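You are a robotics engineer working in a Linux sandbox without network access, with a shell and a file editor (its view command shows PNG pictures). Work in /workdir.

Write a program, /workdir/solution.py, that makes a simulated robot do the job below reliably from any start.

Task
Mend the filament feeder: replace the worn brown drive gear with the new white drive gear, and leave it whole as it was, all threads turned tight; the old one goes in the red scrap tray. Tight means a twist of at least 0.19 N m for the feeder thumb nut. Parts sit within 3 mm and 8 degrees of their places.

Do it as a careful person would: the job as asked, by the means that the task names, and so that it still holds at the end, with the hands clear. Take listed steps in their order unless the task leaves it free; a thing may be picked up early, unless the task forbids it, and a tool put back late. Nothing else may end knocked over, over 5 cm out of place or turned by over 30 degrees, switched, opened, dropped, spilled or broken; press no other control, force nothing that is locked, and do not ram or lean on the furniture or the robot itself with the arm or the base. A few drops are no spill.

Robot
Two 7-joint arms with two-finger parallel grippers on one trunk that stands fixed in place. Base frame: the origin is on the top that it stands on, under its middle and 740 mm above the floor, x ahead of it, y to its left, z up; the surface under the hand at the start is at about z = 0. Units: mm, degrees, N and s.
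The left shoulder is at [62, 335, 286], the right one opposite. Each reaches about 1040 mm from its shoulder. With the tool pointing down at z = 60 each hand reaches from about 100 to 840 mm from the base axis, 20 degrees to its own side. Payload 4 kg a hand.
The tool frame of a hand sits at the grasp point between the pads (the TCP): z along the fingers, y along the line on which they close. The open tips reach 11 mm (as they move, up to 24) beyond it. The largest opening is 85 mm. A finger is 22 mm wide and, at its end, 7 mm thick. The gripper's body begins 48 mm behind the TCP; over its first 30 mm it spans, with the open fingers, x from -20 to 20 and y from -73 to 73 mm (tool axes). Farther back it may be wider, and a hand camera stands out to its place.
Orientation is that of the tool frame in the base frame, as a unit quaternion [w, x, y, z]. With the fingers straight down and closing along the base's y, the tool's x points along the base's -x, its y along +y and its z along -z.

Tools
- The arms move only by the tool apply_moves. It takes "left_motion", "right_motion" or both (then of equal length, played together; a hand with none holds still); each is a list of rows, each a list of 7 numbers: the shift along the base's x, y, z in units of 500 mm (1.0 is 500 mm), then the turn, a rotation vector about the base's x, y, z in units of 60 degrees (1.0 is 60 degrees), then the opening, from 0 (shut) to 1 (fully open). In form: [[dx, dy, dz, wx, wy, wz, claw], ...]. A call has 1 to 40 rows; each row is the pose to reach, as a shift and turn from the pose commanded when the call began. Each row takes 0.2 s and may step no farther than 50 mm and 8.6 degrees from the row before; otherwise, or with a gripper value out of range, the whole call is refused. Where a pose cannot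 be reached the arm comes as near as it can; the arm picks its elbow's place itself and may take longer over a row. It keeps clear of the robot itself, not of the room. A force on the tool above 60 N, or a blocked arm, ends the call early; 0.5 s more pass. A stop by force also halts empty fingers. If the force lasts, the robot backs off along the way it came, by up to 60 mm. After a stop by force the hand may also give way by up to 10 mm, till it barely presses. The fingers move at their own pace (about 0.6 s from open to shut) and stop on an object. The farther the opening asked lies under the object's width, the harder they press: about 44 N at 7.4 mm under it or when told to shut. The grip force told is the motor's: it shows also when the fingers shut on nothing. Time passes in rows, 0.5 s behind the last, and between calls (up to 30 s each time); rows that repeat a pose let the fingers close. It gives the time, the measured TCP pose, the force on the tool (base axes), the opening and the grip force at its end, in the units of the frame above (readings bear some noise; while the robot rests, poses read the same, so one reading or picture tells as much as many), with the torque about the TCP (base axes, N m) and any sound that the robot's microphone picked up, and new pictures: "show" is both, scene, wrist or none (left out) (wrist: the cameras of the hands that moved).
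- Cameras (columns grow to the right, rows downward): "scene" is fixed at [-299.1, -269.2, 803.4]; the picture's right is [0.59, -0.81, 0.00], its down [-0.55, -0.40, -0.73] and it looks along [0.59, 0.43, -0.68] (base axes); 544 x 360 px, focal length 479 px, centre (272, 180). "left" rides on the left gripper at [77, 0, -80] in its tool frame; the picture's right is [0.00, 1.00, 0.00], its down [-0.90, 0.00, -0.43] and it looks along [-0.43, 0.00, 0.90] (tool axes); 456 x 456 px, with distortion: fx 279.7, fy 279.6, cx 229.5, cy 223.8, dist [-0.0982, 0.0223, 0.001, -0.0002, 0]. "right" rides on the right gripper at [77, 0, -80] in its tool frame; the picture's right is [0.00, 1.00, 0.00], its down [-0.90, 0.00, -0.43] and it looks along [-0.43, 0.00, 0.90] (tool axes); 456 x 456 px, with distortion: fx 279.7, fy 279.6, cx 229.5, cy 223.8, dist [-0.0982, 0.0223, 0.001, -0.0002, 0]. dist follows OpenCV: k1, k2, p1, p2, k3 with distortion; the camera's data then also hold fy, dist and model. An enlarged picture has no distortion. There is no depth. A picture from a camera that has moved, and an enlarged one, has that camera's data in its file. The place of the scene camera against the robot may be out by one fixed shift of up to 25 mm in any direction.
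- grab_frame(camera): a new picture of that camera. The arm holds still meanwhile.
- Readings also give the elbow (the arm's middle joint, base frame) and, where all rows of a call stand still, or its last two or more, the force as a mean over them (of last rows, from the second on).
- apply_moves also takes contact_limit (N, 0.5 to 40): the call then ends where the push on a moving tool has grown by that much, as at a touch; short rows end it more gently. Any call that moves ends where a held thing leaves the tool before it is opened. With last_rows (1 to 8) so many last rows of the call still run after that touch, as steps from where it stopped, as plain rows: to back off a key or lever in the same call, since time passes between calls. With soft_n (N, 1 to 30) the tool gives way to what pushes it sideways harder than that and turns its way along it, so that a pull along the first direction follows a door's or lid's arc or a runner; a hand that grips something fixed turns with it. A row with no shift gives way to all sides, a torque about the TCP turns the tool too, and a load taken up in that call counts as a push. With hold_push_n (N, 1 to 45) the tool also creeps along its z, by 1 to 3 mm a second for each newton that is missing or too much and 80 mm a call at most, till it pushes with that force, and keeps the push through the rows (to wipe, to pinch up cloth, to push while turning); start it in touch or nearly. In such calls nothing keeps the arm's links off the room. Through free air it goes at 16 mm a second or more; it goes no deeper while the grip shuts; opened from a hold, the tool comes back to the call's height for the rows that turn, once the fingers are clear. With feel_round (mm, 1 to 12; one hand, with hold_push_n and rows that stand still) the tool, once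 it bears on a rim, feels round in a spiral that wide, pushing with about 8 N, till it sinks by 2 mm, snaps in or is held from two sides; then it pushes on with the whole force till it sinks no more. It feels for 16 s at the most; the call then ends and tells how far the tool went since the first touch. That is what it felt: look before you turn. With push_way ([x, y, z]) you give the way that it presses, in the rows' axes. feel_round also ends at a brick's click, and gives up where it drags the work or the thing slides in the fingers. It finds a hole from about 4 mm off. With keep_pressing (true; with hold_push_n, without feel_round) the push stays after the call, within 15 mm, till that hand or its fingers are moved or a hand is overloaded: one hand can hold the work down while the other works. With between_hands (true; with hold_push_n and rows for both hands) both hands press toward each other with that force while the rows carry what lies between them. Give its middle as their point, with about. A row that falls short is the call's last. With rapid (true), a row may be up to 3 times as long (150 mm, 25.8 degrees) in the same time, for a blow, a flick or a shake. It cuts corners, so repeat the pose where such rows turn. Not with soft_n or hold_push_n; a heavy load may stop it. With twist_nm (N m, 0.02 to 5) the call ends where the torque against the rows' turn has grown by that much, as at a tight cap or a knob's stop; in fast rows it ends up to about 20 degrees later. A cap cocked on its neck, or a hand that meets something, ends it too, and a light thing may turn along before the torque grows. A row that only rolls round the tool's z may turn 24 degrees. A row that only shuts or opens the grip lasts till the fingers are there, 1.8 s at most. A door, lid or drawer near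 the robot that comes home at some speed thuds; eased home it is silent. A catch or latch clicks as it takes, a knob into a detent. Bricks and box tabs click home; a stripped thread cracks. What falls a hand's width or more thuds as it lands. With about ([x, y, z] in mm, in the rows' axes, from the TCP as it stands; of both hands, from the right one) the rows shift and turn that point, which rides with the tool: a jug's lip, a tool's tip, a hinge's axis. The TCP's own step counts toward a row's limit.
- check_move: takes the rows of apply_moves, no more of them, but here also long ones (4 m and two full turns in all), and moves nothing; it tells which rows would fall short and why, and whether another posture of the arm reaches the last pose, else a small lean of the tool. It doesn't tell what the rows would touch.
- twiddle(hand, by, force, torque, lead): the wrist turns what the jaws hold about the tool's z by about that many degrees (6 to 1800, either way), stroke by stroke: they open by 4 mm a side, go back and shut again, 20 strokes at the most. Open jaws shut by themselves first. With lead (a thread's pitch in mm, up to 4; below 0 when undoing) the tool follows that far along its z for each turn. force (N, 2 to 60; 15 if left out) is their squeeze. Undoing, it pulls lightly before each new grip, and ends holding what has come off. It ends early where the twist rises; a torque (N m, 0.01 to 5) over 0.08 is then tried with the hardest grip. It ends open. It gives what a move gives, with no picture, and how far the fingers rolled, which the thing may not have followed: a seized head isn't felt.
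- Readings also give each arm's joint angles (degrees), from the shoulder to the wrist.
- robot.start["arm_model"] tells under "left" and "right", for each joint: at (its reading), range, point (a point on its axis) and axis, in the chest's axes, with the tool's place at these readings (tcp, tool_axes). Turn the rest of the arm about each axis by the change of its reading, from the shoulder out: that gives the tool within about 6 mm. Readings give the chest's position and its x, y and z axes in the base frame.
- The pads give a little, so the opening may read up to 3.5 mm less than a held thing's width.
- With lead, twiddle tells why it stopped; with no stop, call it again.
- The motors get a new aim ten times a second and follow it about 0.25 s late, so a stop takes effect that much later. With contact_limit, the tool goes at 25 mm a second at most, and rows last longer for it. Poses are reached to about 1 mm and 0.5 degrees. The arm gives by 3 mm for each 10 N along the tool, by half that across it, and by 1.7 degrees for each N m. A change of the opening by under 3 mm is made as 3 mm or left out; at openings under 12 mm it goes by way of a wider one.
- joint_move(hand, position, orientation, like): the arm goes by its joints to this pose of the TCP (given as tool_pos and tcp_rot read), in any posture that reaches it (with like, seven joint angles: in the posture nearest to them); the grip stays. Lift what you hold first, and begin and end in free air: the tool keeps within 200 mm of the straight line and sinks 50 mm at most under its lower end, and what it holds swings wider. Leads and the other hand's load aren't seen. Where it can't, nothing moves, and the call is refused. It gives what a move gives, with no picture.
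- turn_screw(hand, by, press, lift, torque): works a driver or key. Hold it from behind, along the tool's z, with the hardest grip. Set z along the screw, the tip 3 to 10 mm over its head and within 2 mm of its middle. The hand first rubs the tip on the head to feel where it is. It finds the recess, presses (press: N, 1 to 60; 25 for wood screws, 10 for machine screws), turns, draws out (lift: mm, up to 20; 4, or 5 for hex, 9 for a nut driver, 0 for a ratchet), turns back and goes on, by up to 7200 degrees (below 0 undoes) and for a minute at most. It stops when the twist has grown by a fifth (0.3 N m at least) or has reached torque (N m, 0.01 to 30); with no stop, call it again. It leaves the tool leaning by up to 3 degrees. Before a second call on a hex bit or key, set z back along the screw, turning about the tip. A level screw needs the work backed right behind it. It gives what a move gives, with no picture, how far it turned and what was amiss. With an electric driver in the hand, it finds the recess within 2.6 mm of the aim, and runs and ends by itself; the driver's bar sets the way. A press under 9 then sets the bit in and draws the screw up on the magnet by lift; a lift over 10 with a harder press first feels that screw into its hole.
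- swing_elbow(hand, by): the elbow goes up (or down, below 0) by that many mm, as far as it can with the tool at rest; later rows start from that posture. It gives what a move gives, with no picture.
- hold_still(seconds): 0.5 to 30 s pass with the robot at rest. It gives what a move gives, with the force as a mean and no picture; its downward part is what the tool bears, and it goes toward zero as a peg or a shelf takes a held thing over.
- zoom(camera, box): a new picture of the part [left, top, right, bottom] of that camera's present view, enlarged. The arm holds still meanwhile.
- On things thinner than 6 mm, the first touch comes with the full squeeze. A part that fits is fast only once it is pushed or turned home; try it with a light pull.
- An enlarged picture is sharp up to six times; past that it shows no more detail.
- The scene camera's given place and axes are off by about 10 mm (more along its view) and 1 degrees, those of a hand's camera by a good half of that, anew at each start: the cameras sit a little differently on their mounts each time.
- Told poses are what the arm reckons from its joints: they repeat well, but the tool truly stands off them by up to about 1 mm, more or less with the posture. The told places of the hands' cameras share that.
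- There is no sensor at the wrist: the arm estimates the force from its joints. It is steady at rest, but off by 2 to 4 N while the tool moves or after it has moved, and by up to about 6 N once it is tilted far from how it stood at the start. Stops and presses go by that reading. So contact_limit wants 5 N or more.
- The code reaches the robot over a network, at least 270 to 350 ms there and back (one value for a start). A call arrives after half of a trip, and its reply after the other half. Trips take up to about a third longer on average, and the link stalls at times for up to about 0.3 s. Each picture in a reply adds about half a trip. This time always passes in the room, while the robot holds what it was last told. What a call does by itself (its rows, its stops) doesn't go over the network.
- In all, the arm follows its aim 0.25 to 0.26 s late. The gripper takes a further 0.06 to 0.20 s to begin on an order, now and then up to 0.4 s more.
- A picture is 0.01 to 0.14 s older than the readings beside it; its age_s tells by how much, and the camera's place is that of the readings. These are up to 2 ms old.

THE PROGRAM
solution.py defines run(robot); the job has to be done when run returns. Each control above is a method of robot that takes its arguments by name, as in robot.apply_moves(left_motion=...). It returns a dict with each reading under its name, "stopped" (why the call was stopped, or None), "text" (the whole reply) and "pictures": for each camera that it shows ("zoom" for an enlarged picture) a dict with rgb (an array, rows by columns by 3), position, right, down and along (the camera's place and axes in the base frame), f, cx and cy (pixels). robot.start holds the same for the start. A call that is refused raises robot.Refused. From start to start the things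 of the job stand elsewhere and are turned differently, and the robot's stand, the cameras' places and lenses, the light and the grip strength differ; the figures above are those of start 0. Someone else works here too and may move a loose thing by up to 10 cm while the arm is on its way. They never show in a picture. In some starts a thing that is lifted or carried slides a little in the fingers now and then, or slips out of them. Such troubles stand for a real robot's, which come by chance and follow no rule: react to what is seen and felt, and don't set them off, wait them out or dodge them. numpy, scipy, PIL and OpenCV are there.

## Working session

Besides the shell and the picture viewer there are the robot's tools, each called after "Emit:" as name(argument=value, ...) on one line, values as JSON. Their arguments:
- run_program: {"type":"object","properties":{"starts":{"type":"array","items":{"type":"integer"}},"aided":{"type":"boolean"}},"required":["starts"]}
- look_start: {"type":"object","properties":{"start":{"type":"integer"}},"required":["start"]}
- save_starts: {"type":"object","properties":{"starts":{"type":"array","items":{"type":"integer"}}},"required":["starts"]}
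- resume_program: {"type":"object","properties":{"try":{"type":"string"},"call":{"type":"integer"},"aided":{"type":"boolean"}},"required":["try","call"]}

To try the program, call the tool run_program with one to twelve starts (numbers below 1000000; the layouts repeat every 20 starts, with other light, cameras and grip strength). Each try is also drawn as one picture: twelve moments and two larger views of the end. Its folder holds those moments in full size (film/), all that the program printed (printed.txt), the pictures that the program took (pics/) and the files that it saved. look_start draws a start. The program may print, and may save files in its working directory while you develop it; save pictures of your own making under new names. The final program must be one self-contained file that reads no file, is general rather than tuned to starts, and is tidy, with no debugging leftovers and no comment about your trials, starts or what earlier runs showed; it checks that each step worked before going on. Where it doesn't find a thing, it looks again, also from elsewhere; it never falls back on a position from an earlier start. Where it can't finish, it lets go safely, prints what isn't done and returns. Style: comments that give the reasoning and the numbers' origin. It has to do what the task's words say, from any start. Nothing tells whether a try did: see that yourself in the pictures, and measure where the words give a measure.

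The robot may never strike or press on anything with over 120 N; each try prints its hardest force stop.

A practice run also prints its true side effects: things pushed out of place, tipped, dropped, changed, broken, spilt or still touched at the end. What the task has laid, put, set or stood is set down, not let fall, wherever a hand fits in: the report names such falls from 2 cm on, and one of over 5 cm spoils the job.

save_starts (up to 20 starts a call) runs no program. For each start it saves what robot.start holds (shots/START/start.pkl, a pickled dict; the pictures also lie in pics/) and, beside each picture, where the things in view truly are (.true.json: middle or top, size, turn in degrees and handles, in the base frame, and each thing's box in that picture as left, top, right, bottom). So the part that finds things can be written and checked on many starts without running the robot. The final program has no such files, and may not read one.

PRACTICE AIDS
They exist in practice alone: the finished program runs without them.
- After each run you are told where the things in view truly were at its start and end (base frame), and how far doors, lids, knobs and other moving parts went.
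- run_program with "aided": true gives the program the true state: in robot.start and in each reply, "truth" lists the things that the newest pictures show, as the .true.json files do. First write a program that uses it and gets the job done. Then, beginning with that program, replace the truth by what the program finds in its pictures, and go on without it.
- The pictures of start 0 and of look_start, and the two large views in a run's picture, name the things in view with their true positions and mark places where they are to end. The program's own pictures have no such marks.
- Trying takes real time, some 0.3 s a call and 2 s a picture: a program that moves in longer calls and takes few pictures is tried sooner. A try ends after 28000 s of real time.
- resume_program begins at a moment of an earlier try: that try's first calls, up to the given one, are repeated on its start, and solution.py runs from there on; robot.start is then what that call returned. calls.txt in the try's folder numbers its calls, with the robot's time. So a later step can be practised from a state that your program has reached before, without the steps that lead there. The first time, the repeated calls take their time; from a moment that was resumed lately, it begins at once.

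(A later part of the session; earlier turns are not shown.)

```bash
        thing.position, thing.rotation, thing.dropped = position, rotation, False
        return True

    def see_standing(self, thing, foot):
        """Looks from above whether the thing stands upright near this place."""
        shape = thing.shape
        top = foot + shape.height * UP
        if shape.boxes:
            self.look_down_on(top, 230, aside=shape.radius - 45)
            view = self.camera.close(top, shape.radius + 30)
            # An oblong looks the same both ways round; it is taken to have turned the least.
            was = heading(thing.rotation[:, 0])
            guesses = [(centre + foot[2] * UP, was + wrap(angle - was, 180) + around(4.5, 1.5)) for centre, angle
                       in rectangles(view, thing.colour, top[2], *shape.boxes[0][:2])]
        else:
            self.look_down_on(top, 190)
            view = self.camera.close(top, shape.radius + 16)
            guesses = [(foot, heading(thing.rotation[:, 0]) + np.array(shape.spins()))]
        steps = around(10, 1.6 * view.pixel_size(top))
        for place, angles in guesses:
            _, position, rotation = best_pose(shape, view, place, [turn('z', angle) for angle in angles],
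                                              lattice(steps, steps, [0]))
            if self.accept(thing, view, *fit_pose(shape, [view], position, rotation, [2, 2, 0.01, 0.01, 0.01, 5])):
                thing.mounted = False
                return True
        return False

    def see_mounted(self, part, approach=True):
        """Looks whether the part is on its shaft or stud, and how high. The camera's slant shows the height."""
        shape, seat = part.shape, self.on_feeder(part.station, part.seat)
        if approach:
            self.travel([(at_height(seat, z), bearing, 0.0) for z in (165, 205) for bearing in self.bearings()], WIDEST)
        view = self.camera.close([seat, at_height(seat, part.entry + shape.height)], shape.radius + 4)
        rotations = [turn('z', heading(part.rotation[:, 0]) + spin) for spin in shape.spins()]
        _, position, rotation = best_pose(shape, view, seat, rotations, lattice(
            around(0.6, 0.3), around(0.6, 0.3), np.arange(-1, part.entry - part.seat + 1, 0.4)))
        match, position, rotation = fit_pose(shape, [view], position, rotation, [0.5, 0.5, 3, 0.5, 0.5, 5])
        # The part is on the axis, so what the fit puts off it along the sight line is really height.
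        sight = view.position - position - shape.height * UP
        position = at_height(seat, position[2] - sight[2] * ((position - seat)[:2] @ sight[:2]) / (sight[:2] @ sight[:2]))
        if self.accept(part, view, match, position, turn('z', heading(rotation[:, 0]))):
            part.mounted = True
            return True
        return False

    def search(self, thing, views):
        """Takes a close look at each likely patch in these pictures."""
        radius = min(thing.shape.radius, 35)
        z = 0.7 * thing.shape.height
        for place in patches(views, thing.colour, radius, z)[:4]:
            try:
                if self.see_standing(thing, at_height(place, 0)):
                    return True
            except Trouble:
                continue
        return False

    def locate(self, thing):
        """Makes sure where a thing is: where it was left, else near there, else anywhere on the bench."""
        last, mounted = thing.position, thing.mounted
        if last is not None:
            if self.see_mounted(thing) if mounted else self.see_standing(thing, last):
                return
            thing.position, thing.mounted = None, False
            views = []
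            for bearing in (0, -120):
                self.look_down_on(at_height(last, 0), 330, aside=60, bearings=self.bearings(self.feeder_heading + bearing))
                views.append(self.camera.whole())
            if self.search(thing, views):
                return
        if not any(self.search(thing, self.survey(second_round)) for second_round in (False, True)):
            raise Trouble(f'the {thing.name} was not found')


def stamp(heights, cells, top):
    heights[cells] = np.maximum(heights[cells], top)


def footprints(thing):
    """The cells that a loose thing covers, each lot with its top."""
    shape, foot = thing.shape, thing.position
    if tilt(thing.rotation) > 5:
        points = shape.bulk() @ thing.rotation.T + foot
        return [(BENCH.disc(thing.middle, shape.radius), points[:, 2].max())]
    # A drum is the solid core; flutes and teeth stand out to the thing's full radius.
    widest = max([radius for radius, _, _ in shape.drums], default=0)
    return ([(BENCH.box(foot, heading(thing.rotation[:, 0]), length, width), foot[2] + top)
             for length, width, top in shape.boxes]
            + [(BENCH.disc(foot, shape.radius if radius == widest else radius), foot[2] + top)
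               for radius, _, top in shape.drums])
EOF
python3 - <<'EOF'
s=open('/workdir/src/d_parts.py').read()
s=s.replace('''    def seen_from(self, view''','''    def bulk(self):
        """Points that span the thing."""
        if self.boxes:
            length, width, _ = self.boxes[0]
            return lattice(around(length / 2, length / 24), around(width / 2, width / 8), [0, self.height])
        return np.vstack([self.wires.points[::3]] + [ring(radius, bottom).points for radius, bottom, _ in self.drums])

    def seen_from(self, view''')
open('/workdir/src/d_parts.py','w').write(s)
EOF
cat > src/h_job.py <<'EOF'


# ---------------------------------------------------------------------------
# The job
# ---------------------------------------------------------------------------

PITCH = 1.0  # of the M6 studs
# The twist reading scatters by 0.1 N m and a nut keeps some 0.03 N m less than the
# wrist felt, so 0.45 N m is safely over the 0.19 asked for; the thread bears 0.65.
SNUG, TIGHT = 0.3, 0.45


class Job(Workplace):

    def __init__(self, robot):
        super().__init__(robot)
        self.wheel = Part('feed wheel', WHEEL, 'yellow', 20, entry=98, rest=85, seat=84, width=32, tips=6)
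        self.nuts = [Part(f'thumb nut {end}', NUT, 'black', station, entry=86, rest=85, seat=79, width=24.5, tips=4)
                     for end, station in (('by the wheel', 72), ('by the gear', -72))]
        self.cover = Part('gear cover', COVER, 'orange', 0, entry=98, rest=74, seat=74, width=40, tips=1.5)
        self.bearing = Part('thrust bearing', BEARING, 'dark red', -20, entry=78, rest=77, seat=66, width=22, tips=1.5)
        self.old_gear, self.new_gear = (
            Part(f'{colour} drive gear', GEAR, colour, -20, entry=78, rest=34, seat=34, width=19, tips=24)
            for colour in ('brown', 'white'))
        self.tray = Thing('scrap tray', TRAY, 'red')
        self.things = [self.wheel, *self.nuts, self.cover, self.bearing, self.old_gear, self.new_gear, self.tray]

    def steps(self):
        """The leaflet's order: strip the feeder from the top down, and build it up again."""
        kept = [self.wheel, *self.nuts, self.cover, self.bearing]
        return ([('find the feeder, the new gear and the tray', self.get_ready, ())]
                + [(f'take off the {part.name}', self.take_off, (part,)) for part in kept]
                + [('put the old gear in the tray', self.scrap, ())]
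                + [(f'fit the {part.name}', self.put_on, (part,)) for part in [self.new_gear, *reversed(kept)]])

    def get_ready(self):
        # The idle hand waits high up and out to its side.
        self.other_arm.rise(400)
        self.other_arm.move(at_height(self.other_arm.foot + [270, 230, 0], 400))
        views = self.find_feeder()
        for part in (self.wheel, *self.nuts, self.cover, self.bearing, self.old_gear):
            part.position, part.rotation = self.on_feeder(part.station, part.seat), turn('z', self.feeder_heading)
            part.mounted = True
        for thing in (self.new_gear, self.tray):
            if not self.search(thing, views):
                self.locate(thing)

    # ----- Holding -----

    def grip_poses(self, part):
        """Ways to grip a part, the best first. A small lean reaches closer to the arm's own foot."""
        angle = heading(part.rotation[:, 0])
        # In steps of 30 degrees from the feeder's heading the wheel's flutes always come back the same way.
        bearings = [angle, angle + 180] if part.shape.boxes else self.bearings()
        for lean in (0, 8, 16):
            tips = part.position + (part.tips + 11 * math.sin(math.radians(lean))) * UP
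            for bearing in bearings:
                yield tips - finger_reach(part.width) * posture(bearing, lean)[:, 2], bearing, lean

    def reach_round(self, part):
        """Brings the open fingers round a part."""
        goal = self.travel(self.grip_poses(part), part.width + 20, without=part, above=part.shape.height - part.tips + 6)
        self.lower(goal[0], f'the fingers met something before they were round the {part.name}')

    def lower(self, position, complaint):
        """Feels the way down to where nothing should be touched. A lone touch may be the reading's noise."""
        if self.arm.feel(position) and self.arm.feel(position) and self.arm.position[2] > position[2] + 1.5:
            raise Trouble(complaint)

    def take_hold(self, part):
        """Notes that the shut fingers hold the part, and how."""
        if abs(self.arm.width - part.width) > 3.5:
            raise Trouble(f'the fingers did not get the {part.name}')
        self.held = part
        self.hold_position = (part.position - self.arm.position) @ self.arm.rotation
        self.hold_rotation = self.arm.rotation.T @ part.rotation
        # The fingers have centred it between them.
        self.hold_position[1] -= (self.hold_position + self.hold_rotation @ part.shape.middle)[1]

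    def held_pose(self):
        return self.arm.position + self.arm.rotation @ self.hold_position, self.arm.rotation @ self.hold_rotation

    def measure_hold(self):
        """Looks how the part sits in the fingers now, since it may have slid."""
        part, axes = self.held, self.arm.rotation
        if self.arm.width < part.width - 5:
            raise Trouble(f'the {part.name} is no longer in the fingers')
        position, rotation = self.held_pose()
        points = part.shape.bulk() @ rotation.T + position
        view = self.camera.close(points, 8)
        # Between flat pads a part slides along them and swings about the line on which they close.
        spread, match = [2, 0.5, 2, 0.5, 4, 0.5 if part.shape.boxes else 10], 0.0
        for swings, reach in (([0], 1.5), (around(30, 5), 8)):
            rotations = [from_vector(swing * axes[:, 1]) @ rotation @ turn('z', spin)
                         for swing in sorted(swings, key=abs) for spin in part.shape.spins()]
            shifts = lattice(around(reach, 0.3), around(0.3, 0.3), around(reach, reach / 2)) @ axes.T
            fitted = fit_pose(part.shape, [view], *best_pose(part.shape, view, position, rotations, shifts)[1:],
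                              spread, axes)
            if fitted[0] > match + 0.02:
                match, best = fitted[0], fitted[1:]
            if match > part.shape.in_hand:
                break
        if match > 0.6 * part.shape.in_hand:
            self.hold_position, self.hold_rotation = (best[0] - self.arm.position) @ axes, axes.T @ best[1]
        return match > 0.6 * part.shape.in_hand

    @property
    def hold_lean(self):
        """The lean of the hand at which the held part is upright."""
        return math.degrees(math.atan2(-self.hold_rotation[0, 2], -self.hold_rotation[2, 2]))

    def carrying_pose(self, foot, bearing):
        """The hand's pose that has the held part upright with its foot here."""
        # A lean within the measure's own error is left out.
        lean = self.hold_lean if abs(self.hold_lean) > 1.2 else 0.0
        return foot - posture(bearing, lean) @ self.hold_position, bearing, lean

    def bearing_for(self, angle):
        """The hand's bearing at which the held part has this heading."""
        return angle - heading((posture(0, self.hold_lean) @ self.hold_rotation)[:, 0])

    def let_go(self):
        part = self.held
        position, rotation = self.held_pose()
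        part.position, part.rotation, self.held = position, turn('z', heading(rotation[:, 0])), None
        self.arm.set_fingers(part.width + 18)

    def pick_up(self, part):
        """Grips a part and lifts it clear of its shaft, its stud or the table."""
        self.reach_round(part)
        if part.mounted and part.shape is NUT:
            self.unscrew(part)
        else:
            self.arm.set_fingers(0)
            self.take_hold(part)
        # The wheel and the bearing are push fits; a slow straight pull draws them off.
        clear = part.entry + 6 if part.mounted else part.position[2] + 10
        self.arm.rise(self.arm.position[2] + clear - self.held_pose()[0][2], SLOW_STEP)
        part.mounted = False
        if not self.measure_hold():
            raise Trouble(f'the {part.name} does not sit in the fingers as it should')

    def set_down(self, foot, bearings):
        """Stands the held part on a level surface."""
        _, bearing, _ = self.travel([self.carrying_pose(foot, bearing) for bearing in bearings], above=20)
        self.measure_hold()
        self.arm.move(*self.carrying_pose(foot + 8 * UP, bearing), step=10)
        self.lower(self.carrying_pose(foot + 2.5 * UP, bearing)[0], f'the place for the {self.held.name} is taken')
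        if not self.arm.feel(self.carrying_pose(foot - 5 * UP, bearing)[0], step=2):
            raise Trouble(f'the {self.held.name} found nothing to stand on')
        part = self.held
        self.let_go()
        part.position[2] = foot[2]

    def free_place(self, part):
        """The nearest place on the table with room for the part and the open fingers, and their bearing."""
        occupied = self.heights(0, part) > 0
        room = ndimage.distance_transform_edt(~occupied) * BENCH.step
        loose, cells = self.heights(14, part), BENCH.cells[::5, ::5].reshape(-1, 3)
        reach = np.linalg.norm(cells[:, :2] - self.arm.foot[:2], axis=1)
        # The upright hand gets down to the table from 240 mm off the arm's foot outward; the
        # camera's look needs 77 mm more. The table's back edge lies just behind the robot.
        cells = cells[(room[BENCH.index(cells)] > 46) & (reach > 300) & (reach < 660) & (cells[:, 0] > 90)]
        cells = cells[np.argsort(np.linalg.norm(cells[:, :2] - self.arm.position[:2], axis=1))]
        points, bulk = hand_points(part.width + 20), part.shape.bulk()
        for turns in ((0,), (0, -30, 30, -60, 60, -90, -120)):
            for foot in cells:
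                for bearing in self.feeder_heading + np.array(turns):
                    # An oblong part lies along the hand's bearing.
                    covered = BENCH.index(bulk @ turn('z', bearing).T + foot)
                    if (room[covered].min() > 20 and self.arm.unwound(bearing, foot) is not None
                            and self.headroom(loose, points, (foot + (part.tips + 24) * UP, bearing, 0)) > 0):
                        return foot, bearing
        raise Trouble(f'there is no room to put the {part.name} down')

    def put_aside(self):
        foot, bearing = self.free_place(self.held)
        self.set_down(foot, self.bearings(bearing)[:1 if self.held.shape.boxes else None])

    # ----- Taking apart -----

    def unscrew(self, nut):
        """Turns a nut off its stud, about six turns, and ends holding it."""
        for _ in range(10):
            if 'still held' in self.arm.twiddle(by=-1800, force=15, lead=-PITCH):
                # The hand has followed the nut up, so it sits as it was gripped.
                nut.position = self.arm.position - (nut.tips + finger_reach(nut.width)) * UP
                self.take_hold(nut)
                return
            self.follow_nut(nut)
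        raise Trouble(f'the {nut.name} does not come off')

    def follow_nut(self, nut):
        """Sees how far a nut has gone and sets the open fingers round it again, as they may have slipped."""
        self.arm.set_fingers(nut.width + 20)
        if not self.see_mounted(nut, approach=False):
            raise Trouble(f'the {nut.name} is not on its stud')
        self.arm.move(nut.position + (nut.tips + finger_reach(nut.width)) * UP, lean=0, step=SLOW_STEP, tolerance=0.7)

    def take_off(self, part):
        self.locate(part)
        if part.mounted:
            self.pick_up(part)
            self.put_aside()

    def scrap(self):
        gear = self.old_gear
        self.locate(gear)
        self.pick_up(gear)
        self.locate(self.tray)
        self.set_down(at_height(self.tray.position, TRAY_FLOOR), self.bearings())
        self.locate(gear)
        if gap(gear.position, self.tray.position) > 25:
            raise Trouble('the old gear is not in the tray')

    # ----- Putting together -----

    def slide_on(self, part):
        """Lowers the held part onto its shaft or stud until a light push takes it no farther."""
        if part.shape.boxes:
            bearings = [self.bearing_for(self.feeder_heading + turned) for turned in (0, 180)]
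        else:
            bearings = self.bearings()
        rest = self.on_feeder(part.station, part.rest)
        _, bearing, _ = self.travel([self.carrying_pose(rest, bearing) for bearing in bearings],
                                    above=part.entry - part.rest + 12)
        # Up to 10 degrees the hand makes up for a slide; a nut has to turn about the tool's own axis.
        if not self.measure_hold() or abs(self.hold_lean) > 20 or part.shape is NUT and (
                abs(self.hold_lean) > 3 or abs(self.hold_position[0]) > 1.5):
            raise Trouble(f'the {part.name} has slid too far in the fingers')
        # The shafts' chamfers take up about 1 mm. If it sits on a shaft's end all the same, it is
        # tried a little to each side; if it stops lower down, on teeth or studs, a little turned.
        asides = [radius * turn('z', angle)[:, 0] for radius in (1.0, 2.0) for angle in range(0, 360, 60)]
        turns = [0.6, -0.6, 1.2, -1.2] if part.shape.boxes else [4, -4, 8, -8]
        aside, turned, foot = np.zeros(3), 0.0, part.entry
        while True:
            self.arm.move(*self.carrying_pose(at_height(rest, foot + 2.5) + aside, bearing + turned),
                          step=SLOW_STEP, tolerance=0.4)
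            for _ in range(2):
                self.arm.feel(self.carrying_pose(rest + aside - 4 * UP, bearing)[0])
                foot = self.held_pose()[0][2]
                if foot < part.rest + 1.5:
                    part.mounted = True
                    return
            if foot < part.entry - 3 and turns:
                turned = turns.pop(0)
            elif asides and foot >= part.entry - 3:
                aside = asides.pop(0)
            else:
                raise Trouble(f'the {part.name} does not go on')

    def press(self, part, force):
        """Presses on a part's top with the tips of the nearly shut fingers; they straddle the gear's shaft."""
        top = part.position + (part.shape.height + finger_reach(0)) * UP
        self.travel([(top + UP, bearing, 0.0) for bearing in self.bearings()], 11, without=part, above=10)
        self.arm.feel(top - 2 * UP)
        self.arm.push(force, 2.4)
        self.arm.rise(top[2] + 12, 10)

    def is_home(self, part):
        """The picture gives a part's height to about 0.7 mm."""
        if not self.see_mounted(part):
            raise Trouble(f'the {part.name} is not on the feeder')
        return part.position[2] < part.seat + 1.5

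    def press_home(self, part):
        """Push fits take 5 to 45 N. The wheel tells with a snap that it is home."""
        for force in (25, 45, 45):
            self.press(part, force)
            if self.is_home(part) and (part is not self.wheel or 'snap' in self.arm.heard or force == 45):
                return
        raise Trouble(f'the {part.name} does not go home')

    def screw_on(self, nut):
        """Runs a nut down until the twist rises with the nut on the cover, then tightens it."""
        for _ in range(7):
            turns = np.clip((nut.position[2] - nut.seat) / PITCH + 0.7, 1, 5)
            stop = self.arm.twiddle(by=360 * turns, force=15, lead=PITCH, torque=SNUG)
            self.follow_nut(nut)
            if 'rose' in stop and nut.position[2] < nut.seat + 1.5:
                # A rise to this twist, or fingers that slip under their hardest grip, both mean tight.
                self.arm.twiddle(by=90, force=15, lead=PITCH, torque=TIGHT)
                self.arm.set_fingers(nut.width + 20)
                return
        raise Trouble(f'the {nut.name} does not tighten')

    def put_on(self, part):
        self.locate(part)
        self.arm.heard = ''
        if not part.mounted:
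            self.pick_up(part)
            self.slide_on(part)
            if part is self.bearing:
                # Far enough onto its shaft to stay there; a harder push would slide it in the fingers.
                self.arm.feel(self.arm.position - 8 * UP, limit=18, step=1.5)
            if part.shape is NUT:
                part.position, self.held = self.held_pose()[0], None
            else:
                self.let_go()
        elif part.shape is NUT:
            self.reach_round(part)
        if part.shape is NUT:
            self.screw_on(part)
        elif part in (self.bearing, self.wheel):
            self.is_home(part)
            self.press_home(part)
        if not self.is_home(part):
            raise Trouble(f'the {part.name} is not down on its seat')

    # ----- When a step goes wrong -----

    def free_hand(self):
        """Gets the hand empty and clear, setting down what it still holds."""
        part = self.held
        if part and self.arm.width < part.width - 5:
            part.position = at_height(self.held_pose()[0], 0)
            part.dropped, self.held = True, None
            part.mounted = gap(part.position, self.on_feeder(part.station, 0)) < 10
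        elif part and part.mounted:
            self.let_go()
        elif part:
            self.arm.rise(self.arm.position[2] + 20, SLOW_STEP)
            self.put_aside()
        elif self.arm.opening < self.arm.width - 3:
            self.arm.set_fingers(min(self.arm.width + 15, WIDEST))
        self.arm.rise(self.arm.position[2] + 30, 10)

    def carry_out(self, step, arguments):
        """Each step starts with a look, so after trouble it can simply be begun again."""
        for _ in range(6):
            try:
                return step(*arguments)
            except Trouble as trouble:
                reason = trouble
                self.free_hand()
        raise reason

    def withdraw(self):
        self.arm.rise(300)


def run(robot):
    job = Job(robot)
    steps = job.steps()
    for done, (_, step, arguments) in enumerate(steps):
        try:
            job.carry_out(step, arguments)
        except (Trouble, robot.Refused) as trouble:
            print(f'Stopped: {trouble}. Not done: ' + '; '.join(name for name, _, _ in steps[done:]) + '.')
            break
    else:
        print('The feeder is mended and the old gear is in the scrap tray.')
    job.withdraw()
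EOF
python3 - <<'EOF'
s=open('/workdir/src/d_parts.py').read()
s=s.replace('''    thing is made of `boxes` (length, width, top), the largest first.
    """

    def __init__(self, wires, height, drums=(), period=None, boxes=()):
        self.wires, self.height, self.drums, self.period, self.boxes = wires, height, drums, period, boxes
''','''    thing is made of `boxes` (length, width, top), the largest first. `in_hand` is
    how well the wires match at least when they lie right on the part in the fingers.
    """

    def __init__(self, wires, height, drums=(), period=None, boxes=(), in_hand=0.5):
        self.wires, self.height, self.drums, self.period, self.boxes = wires, height, drums, period, boxes
        self.in_hand = in_hand
''')
s=s.replace("(9.1, 22.2, 32)], 12)","(9.1, 22.2, 32)], 12, in_hand=0.33)")
open('/workdir/src/d_parts.py','w').write(s)
EOF
cat > dev/wrap.py <<'EOF'


# ---- development logging only (never part of the final file) ----
import pickle as _pk, traceback as _tb, functools as _ft
_log = open('log.txt', 'w'); _S = {'depth': 0, 'truth': {}, 'robot': None, 'clock': 0, 'n': 0, 'pics': []}
def L(*a):
    _log.write('%7.1f c%03d ' % (_S['clock'], _S['n']) + '  ' * _S['depth'] + ' '.join(str(x) for x in a) + '\n'); _log.flush()
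def _f(x):
    if isinstance(x, Thing): return x.name
    if isinstance(x, np.ndarray): return str(np.round(x, 2).tolist()) if x.size <= 6 else 'R(h%.1f t%.1f)' % (heading(x[:, 0]), tilt(x)) if x.shape == (3, 3) else '..'
    if isinstance(x, (float, np.floating)): return '%.2f' % x
    if isinstance(x, tuple): return '(' + ' '.join(_f(y) for y in x) + ')'
    if isinstance(x, (int, str, bool, np.bool_, type(None))): return str(x)
    return '.'
class _Spy:
    def __init__(s, r): s._r = r; s.start = r.start; s.Refused = r.Refused
    def __getattr__(s, name):
        def call(**kw):
            r = getattr(s._r, name)(**kw); _S['n'] += 1
            _S['clock'] = r.get('clock', _S['clock'])
            if 'truth' in r and r.get('pictures'): _S['truth'] = r['truth']
            if r.get('pictures'): _S['pics'].append((_S['n'], {k: {a: b for a, b in p.items()} for k, p in r['pictures'].items()}, r.get('truth')))
            extra = [l for l in r['text'].split('\n') if l.startswith(('heard', 'stopped', 'fingers rolled'))]
            if name == 'check_move' and 'every row' not in r['text']: L('check:', r['text'][:160].replace('\n', ' '))
            if name == 'twiddle' or extra or 'hold_push_n' in kw:
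                L(name, {k: v for k, v in kw.items() if 'motion' not in k}, r.get('right_tool_pos'), 'w', r.get('right_gripper_width'), 'F', r.get('right_ft_force'), 'T', r.get('right_wrist_torque'), [e[:110] for e in extra if 'as much as was asked' not in e] or 'touch')
            return r
        return call
_KEY = {'feed wheel': 'wheel', 'gear cover': 'cover', 'thrust bearing': 'bearing', 'brown drive gear': 'brown', 'white drive gear': 'white', 'scrap tray': 'scrap'}
def _true(thing):
    k = _KEY.get(thing.name, 'nut')
    return ' TRUE ' + str([(t['centre'], t['yaw'], t.get('tilt')) for t in _S['truth'] if k in t['name'] and 'centre' in t]) if _S['truth'] else ''
def _trace(cls, name, after=None, quiet=False):
    f = getattr(cls, name)
    @_ft.wraps(f)
    def g(self, *a, **k):
        if not quiet: L(name, *[_f(x) for x in a]); _S['depth'] += 1
        try: r = f(self, *a, **k)
        except Trouble as t:
            if not getattr(t, 'said', 0): L('TROUBLE', t); t.said = 1
            raise
        finally:
            if not quiet: _S['depth'] -= 1
        if after: L('=', name, after(self, r, *a))
        return r
    setattr(cls, name, g)
_fit = fit_pose
def fit_pose(shape, views, *a, **k):
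    r = _fit(shape, views, *a, **k); _S['match'] = r[0]; _S.setdefault('matches', []).append(round(r[0], 2)); return r
def _ms():
    m = _S.get('matches'); _S['matches'] = []; return str(m)
for _n in ('take_off', 'put_on', 'scrap', 'get_ready', 'free_hand', 'locate', 'search', 'pick_up', 'press', 'survey', 'set_down'): _trace(Job, _n)
_trace(Job, 'calibrate', lambda s, r: '%s mount %s feeder %s %.2f' % (r, _f(s.camera.mount), _f(s.feeder_place), s.feeder_heading), True)
_trace(Job, 'accept', lambda s, r, t, v, m, p, R: '%s %s m%.2f mid %s %s' % (r, t.name, m, _f(p + R @ t.shape.middle), _f(R)) + _true(t) + _ms()[:0], True)
_trace(Job, 'measure_hold', lambda s, r: '%s %s hold %s lean %.1f w %.1f mid %s' % (r, _ms(), _f(s.hold_position), s.hold_lean, s.arm.width, _f(s.held_pose()[0] + s.held_pose()[1] @ s.held.shape.middle)) + _true(s.held), True)
_trace(Job, 'take_hold', lambda s, r, p: 'hold %s w %.1f F %.0f' % (_f(s.hold_position), s.arm.width, s.arm.read('grasp_force')), True)
_trace(Job, 'slide_on', lambda s, r, p: 'foot %s' % _f(s.held_pose()[0]))
_trace(Job, 'travel', lambda s, r, *a: _f(r), True)
_run = run
def run(robot):
    try:
        _run(_Spy(robot))
    except Exception:
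        L(_tb.format_exc()); print(_tb.format_exc()[-600:])
    L('end')
    _pk.dump(_S['pics'], open('pics.pkl', 'wb'))
EOF
cat > dev/build.sh <<'EOF'
#!/bin/bash
# build.sh            -> final file;  build.sh dbg [extra.py] -> with logging
cd /workdir
cat src/*.py > solution.py
if [ "$1" = dbg ]; then cat $2 dev/wrap.py >> solution.py; fi
python3 -m py_compile solution.py && wc -l solution.py
EOF
chmod +x dev/build.sh; dev/build.sh dbg; python3 -m pyflakes solution.py 2>&1 | head
```

```text
1414 solution.py
python3.13: No module named pyflakes
```

Emit:
run_program(starts=[0,8,12], aided=true)

```text
start 0: the program ran to its end; ended at 1383 s after 459 calls; force stops 0; side effects: none; picture: runs/016_start0/film.png
truly, at the start (base frame, mm): new white drive gear middle [273.0, 76.0, 16.0], turned 160.0 degrees; orange gear cover middle [185.0, 200.0, 80.0], turned -90.0 degrees; feeder thumb nut middle [185.0, 272.0, 86.0], turned -90.0 degrees; feeder thumb nut middle [185.0, 128.0, 86.0], turned -90.0 degrees; yellow feed wheel middle [185.0, 220.0, 94.0], turned -90.0 degrees; worn brown drive gear middle [185.0, 180.0, 50.0], turned -90.0 degrees; red scrap tray inside top [300.0, -200.0, 4.0], turned -90.0 degrees; leaflet middle [496.0, 242.0, 133.0], turned -100.0 degrees; gear peg middle [180.0, 0.0, 9.0], turned -90.0 degrees; red scrap tray middle [300.0, -200.0, 14.0], turned -90.0 degrees
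truly, at the end (base frame, mm): new white drive gear middle [185.0, 179.0, 50.0], turned 164.0 degrees; orange gear cover middle [185.0, 200.0, 80.0], turned -90.0 degrees; feeder thumb nut middle [185.0, 272.0, 86.0], turned 36.0 degrees; feeder thumb nut middle [185.0, 128.0, 86.0], turned 105.0 degrees; yellow feed wheel middle [185.0, 220.0, 94.0], turned -92.0 degrees; worn brown drive gear middle [300.0, -200.0, 20.0], turned -89.0 degrees; red scrap tray inside top [300.0, -200.0, 4.0], turned -90.0 degrees; gear peg middle [180.0, 0.0, 9.0], turned -90.0 degrees; leaflet middle [496.0, 242.0, 133.0], turned -100.0 degrees
The feeder is mended and the old gear is in the scrap tray.

start 8: the program ran to its end; ended at 670 s after 208 calls; force stops 0; side effects: none; picture: runs/016_start8/film.png
truly, at the start (base frame, mm): new white drive gear middle [135.0, -169.0, 16.0], turned -161.0 degrees; orange gear cover middle [235.0, 100.0, 80.0], turned -90.0 degrees; feeder thumb nut middle [235.0, 172.0, 86.0], turned -90.0 degrees; feeder thumb nut middle [235.0, 28.0, 86.0], turned -90.0 degrees; yellow feed wheel middle [235.0, 120.0, 94.0], turned -90.0 degrees; worn brown drive gear middle [235.0, 80.0, 50.0], turned -90.0 degrees; red scrap tray inside top [350.0, -300.0, 4.0], turned -90.0 degrees; leaflet middle [528.0, 18.0, 133.0], turned -104.0 degrees; gear peg middle [230.0, -100.0, 9.0], turned -90.0 degrees; red scrap tray middle [350.0, -300.0, 14.0], turned -90.0 degrees
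truly, at the end (base frame, mm): steel pinion middle [235.0, 120.0, 46.0], turned -72.0 degrees; new white drive gear middle [135.0, -169.0, 16.0], turned -161.0 degrees; thrust bearing middle [235.0, 80.0, 71.0], turned -101.0 degrees; orange gear cover middle [341.0, 130.0, 6.0], turned -90.0 degrees; feeder thumb nut middle [270.0, 261.0, 7.0], turned -93.0 degrees; feeder thumb nut middle [311.0, -51.0, 7.0], turned 119.0 degrees; yellow feed wheel middle [121.0, 130.0, 10.0], turned -90.0 degrees; worn brown drive gear middle [235.0, 80.0, 50.0], turned -90.0 degrees; red scrap tray inside top [350.0, -300.0, 4.0], turned -90.0 degrees; gear peg middle [230.0, -100.0, 9.0], turned -90.0 degrees; leaflet middle [528.0, 18.0, 133.0], turned -104.0 degrees
Stopped: stopped in row 1 (right hand): the held thing left the tool; the commanded pose is now the measured one. Not done: take off the thrust bearing; put the old gear in the tray; fit the white drive gear; fit the thrust bearing; fit the gear cover; fit the thumb nut by the gear; fit the thumb nut by the wheel; fit the feed wheel.

start 12: the program ran to its end; ended at 818 s after 328 calls; force stops 0; side effects: fe bearing is still touched; picture: runs/016_start12/film.png
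truly, at the start (base frame, mm): new white drive gear middle [75.0, 191.0, 16.0], turned 67.0 degrees; orange gear cover middle [185.0, 150.0, 80.0], turned -90.0 degrees; feeder thumb nut middle [185.0, 222.0, 86.0], turned -90.0 degrees; feeder thumb nut middle [185.0, 78.0, 86.0], turned -90.0 degrees; yellow feed wheel middle [185.0, 170.0, 94.0], turned -90.0 degrees; worn brown drive gear middle [185.0, 130.0, 50.0], turned -90.0 degrees; red scrap tray inside top [300.0, -250.0, 4.0], turned -90.0 degrees; leaflet middle [489.0, 179.0, 133.0], turned -98.0 degrees; gear peg middle [180.0, -50.0, 9.0], turned -90.0 degrees; red scrap tray middle [300.0, -250.0, 14.0], turned -90.0 degrees
truly, at the end (base frame, mm): steel pinion middle [185.0, 170.0, 46.0], turned -65.0 degrees; new white drive gear middle [185.0, 130.0, 50.0], turned 62.0 degrees; thrust bearing middle [187.0, 126.0, 277.0], turned -91.0 degrees; orange gear cover middle [280.0, -50.0, 6.0], turned -90.0 degrees; feeder thumb nut middle [250.0, 300.0, 7.0], turned -91.0 degrees; feeder thumb nut middle [291.0, 100.0, 7.0], turned 117.0 degrees; yellow feed wheel middle [300.0, 169.0, 10.0], turned -90.0 degrees; gear peg middle [180.0, -50.0, 9.0], turned -90.0 degrees; leaflet middle [489.0, 179.0, 133.0], turned -98.0 degrees
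Stopped: the hand has no room there or does not reach. Not done: fit the thrust bearing; fit the gear cover; fit the thumb nut by the gear; fit the thumb nut by the wheel; fit the feed wheel.
```

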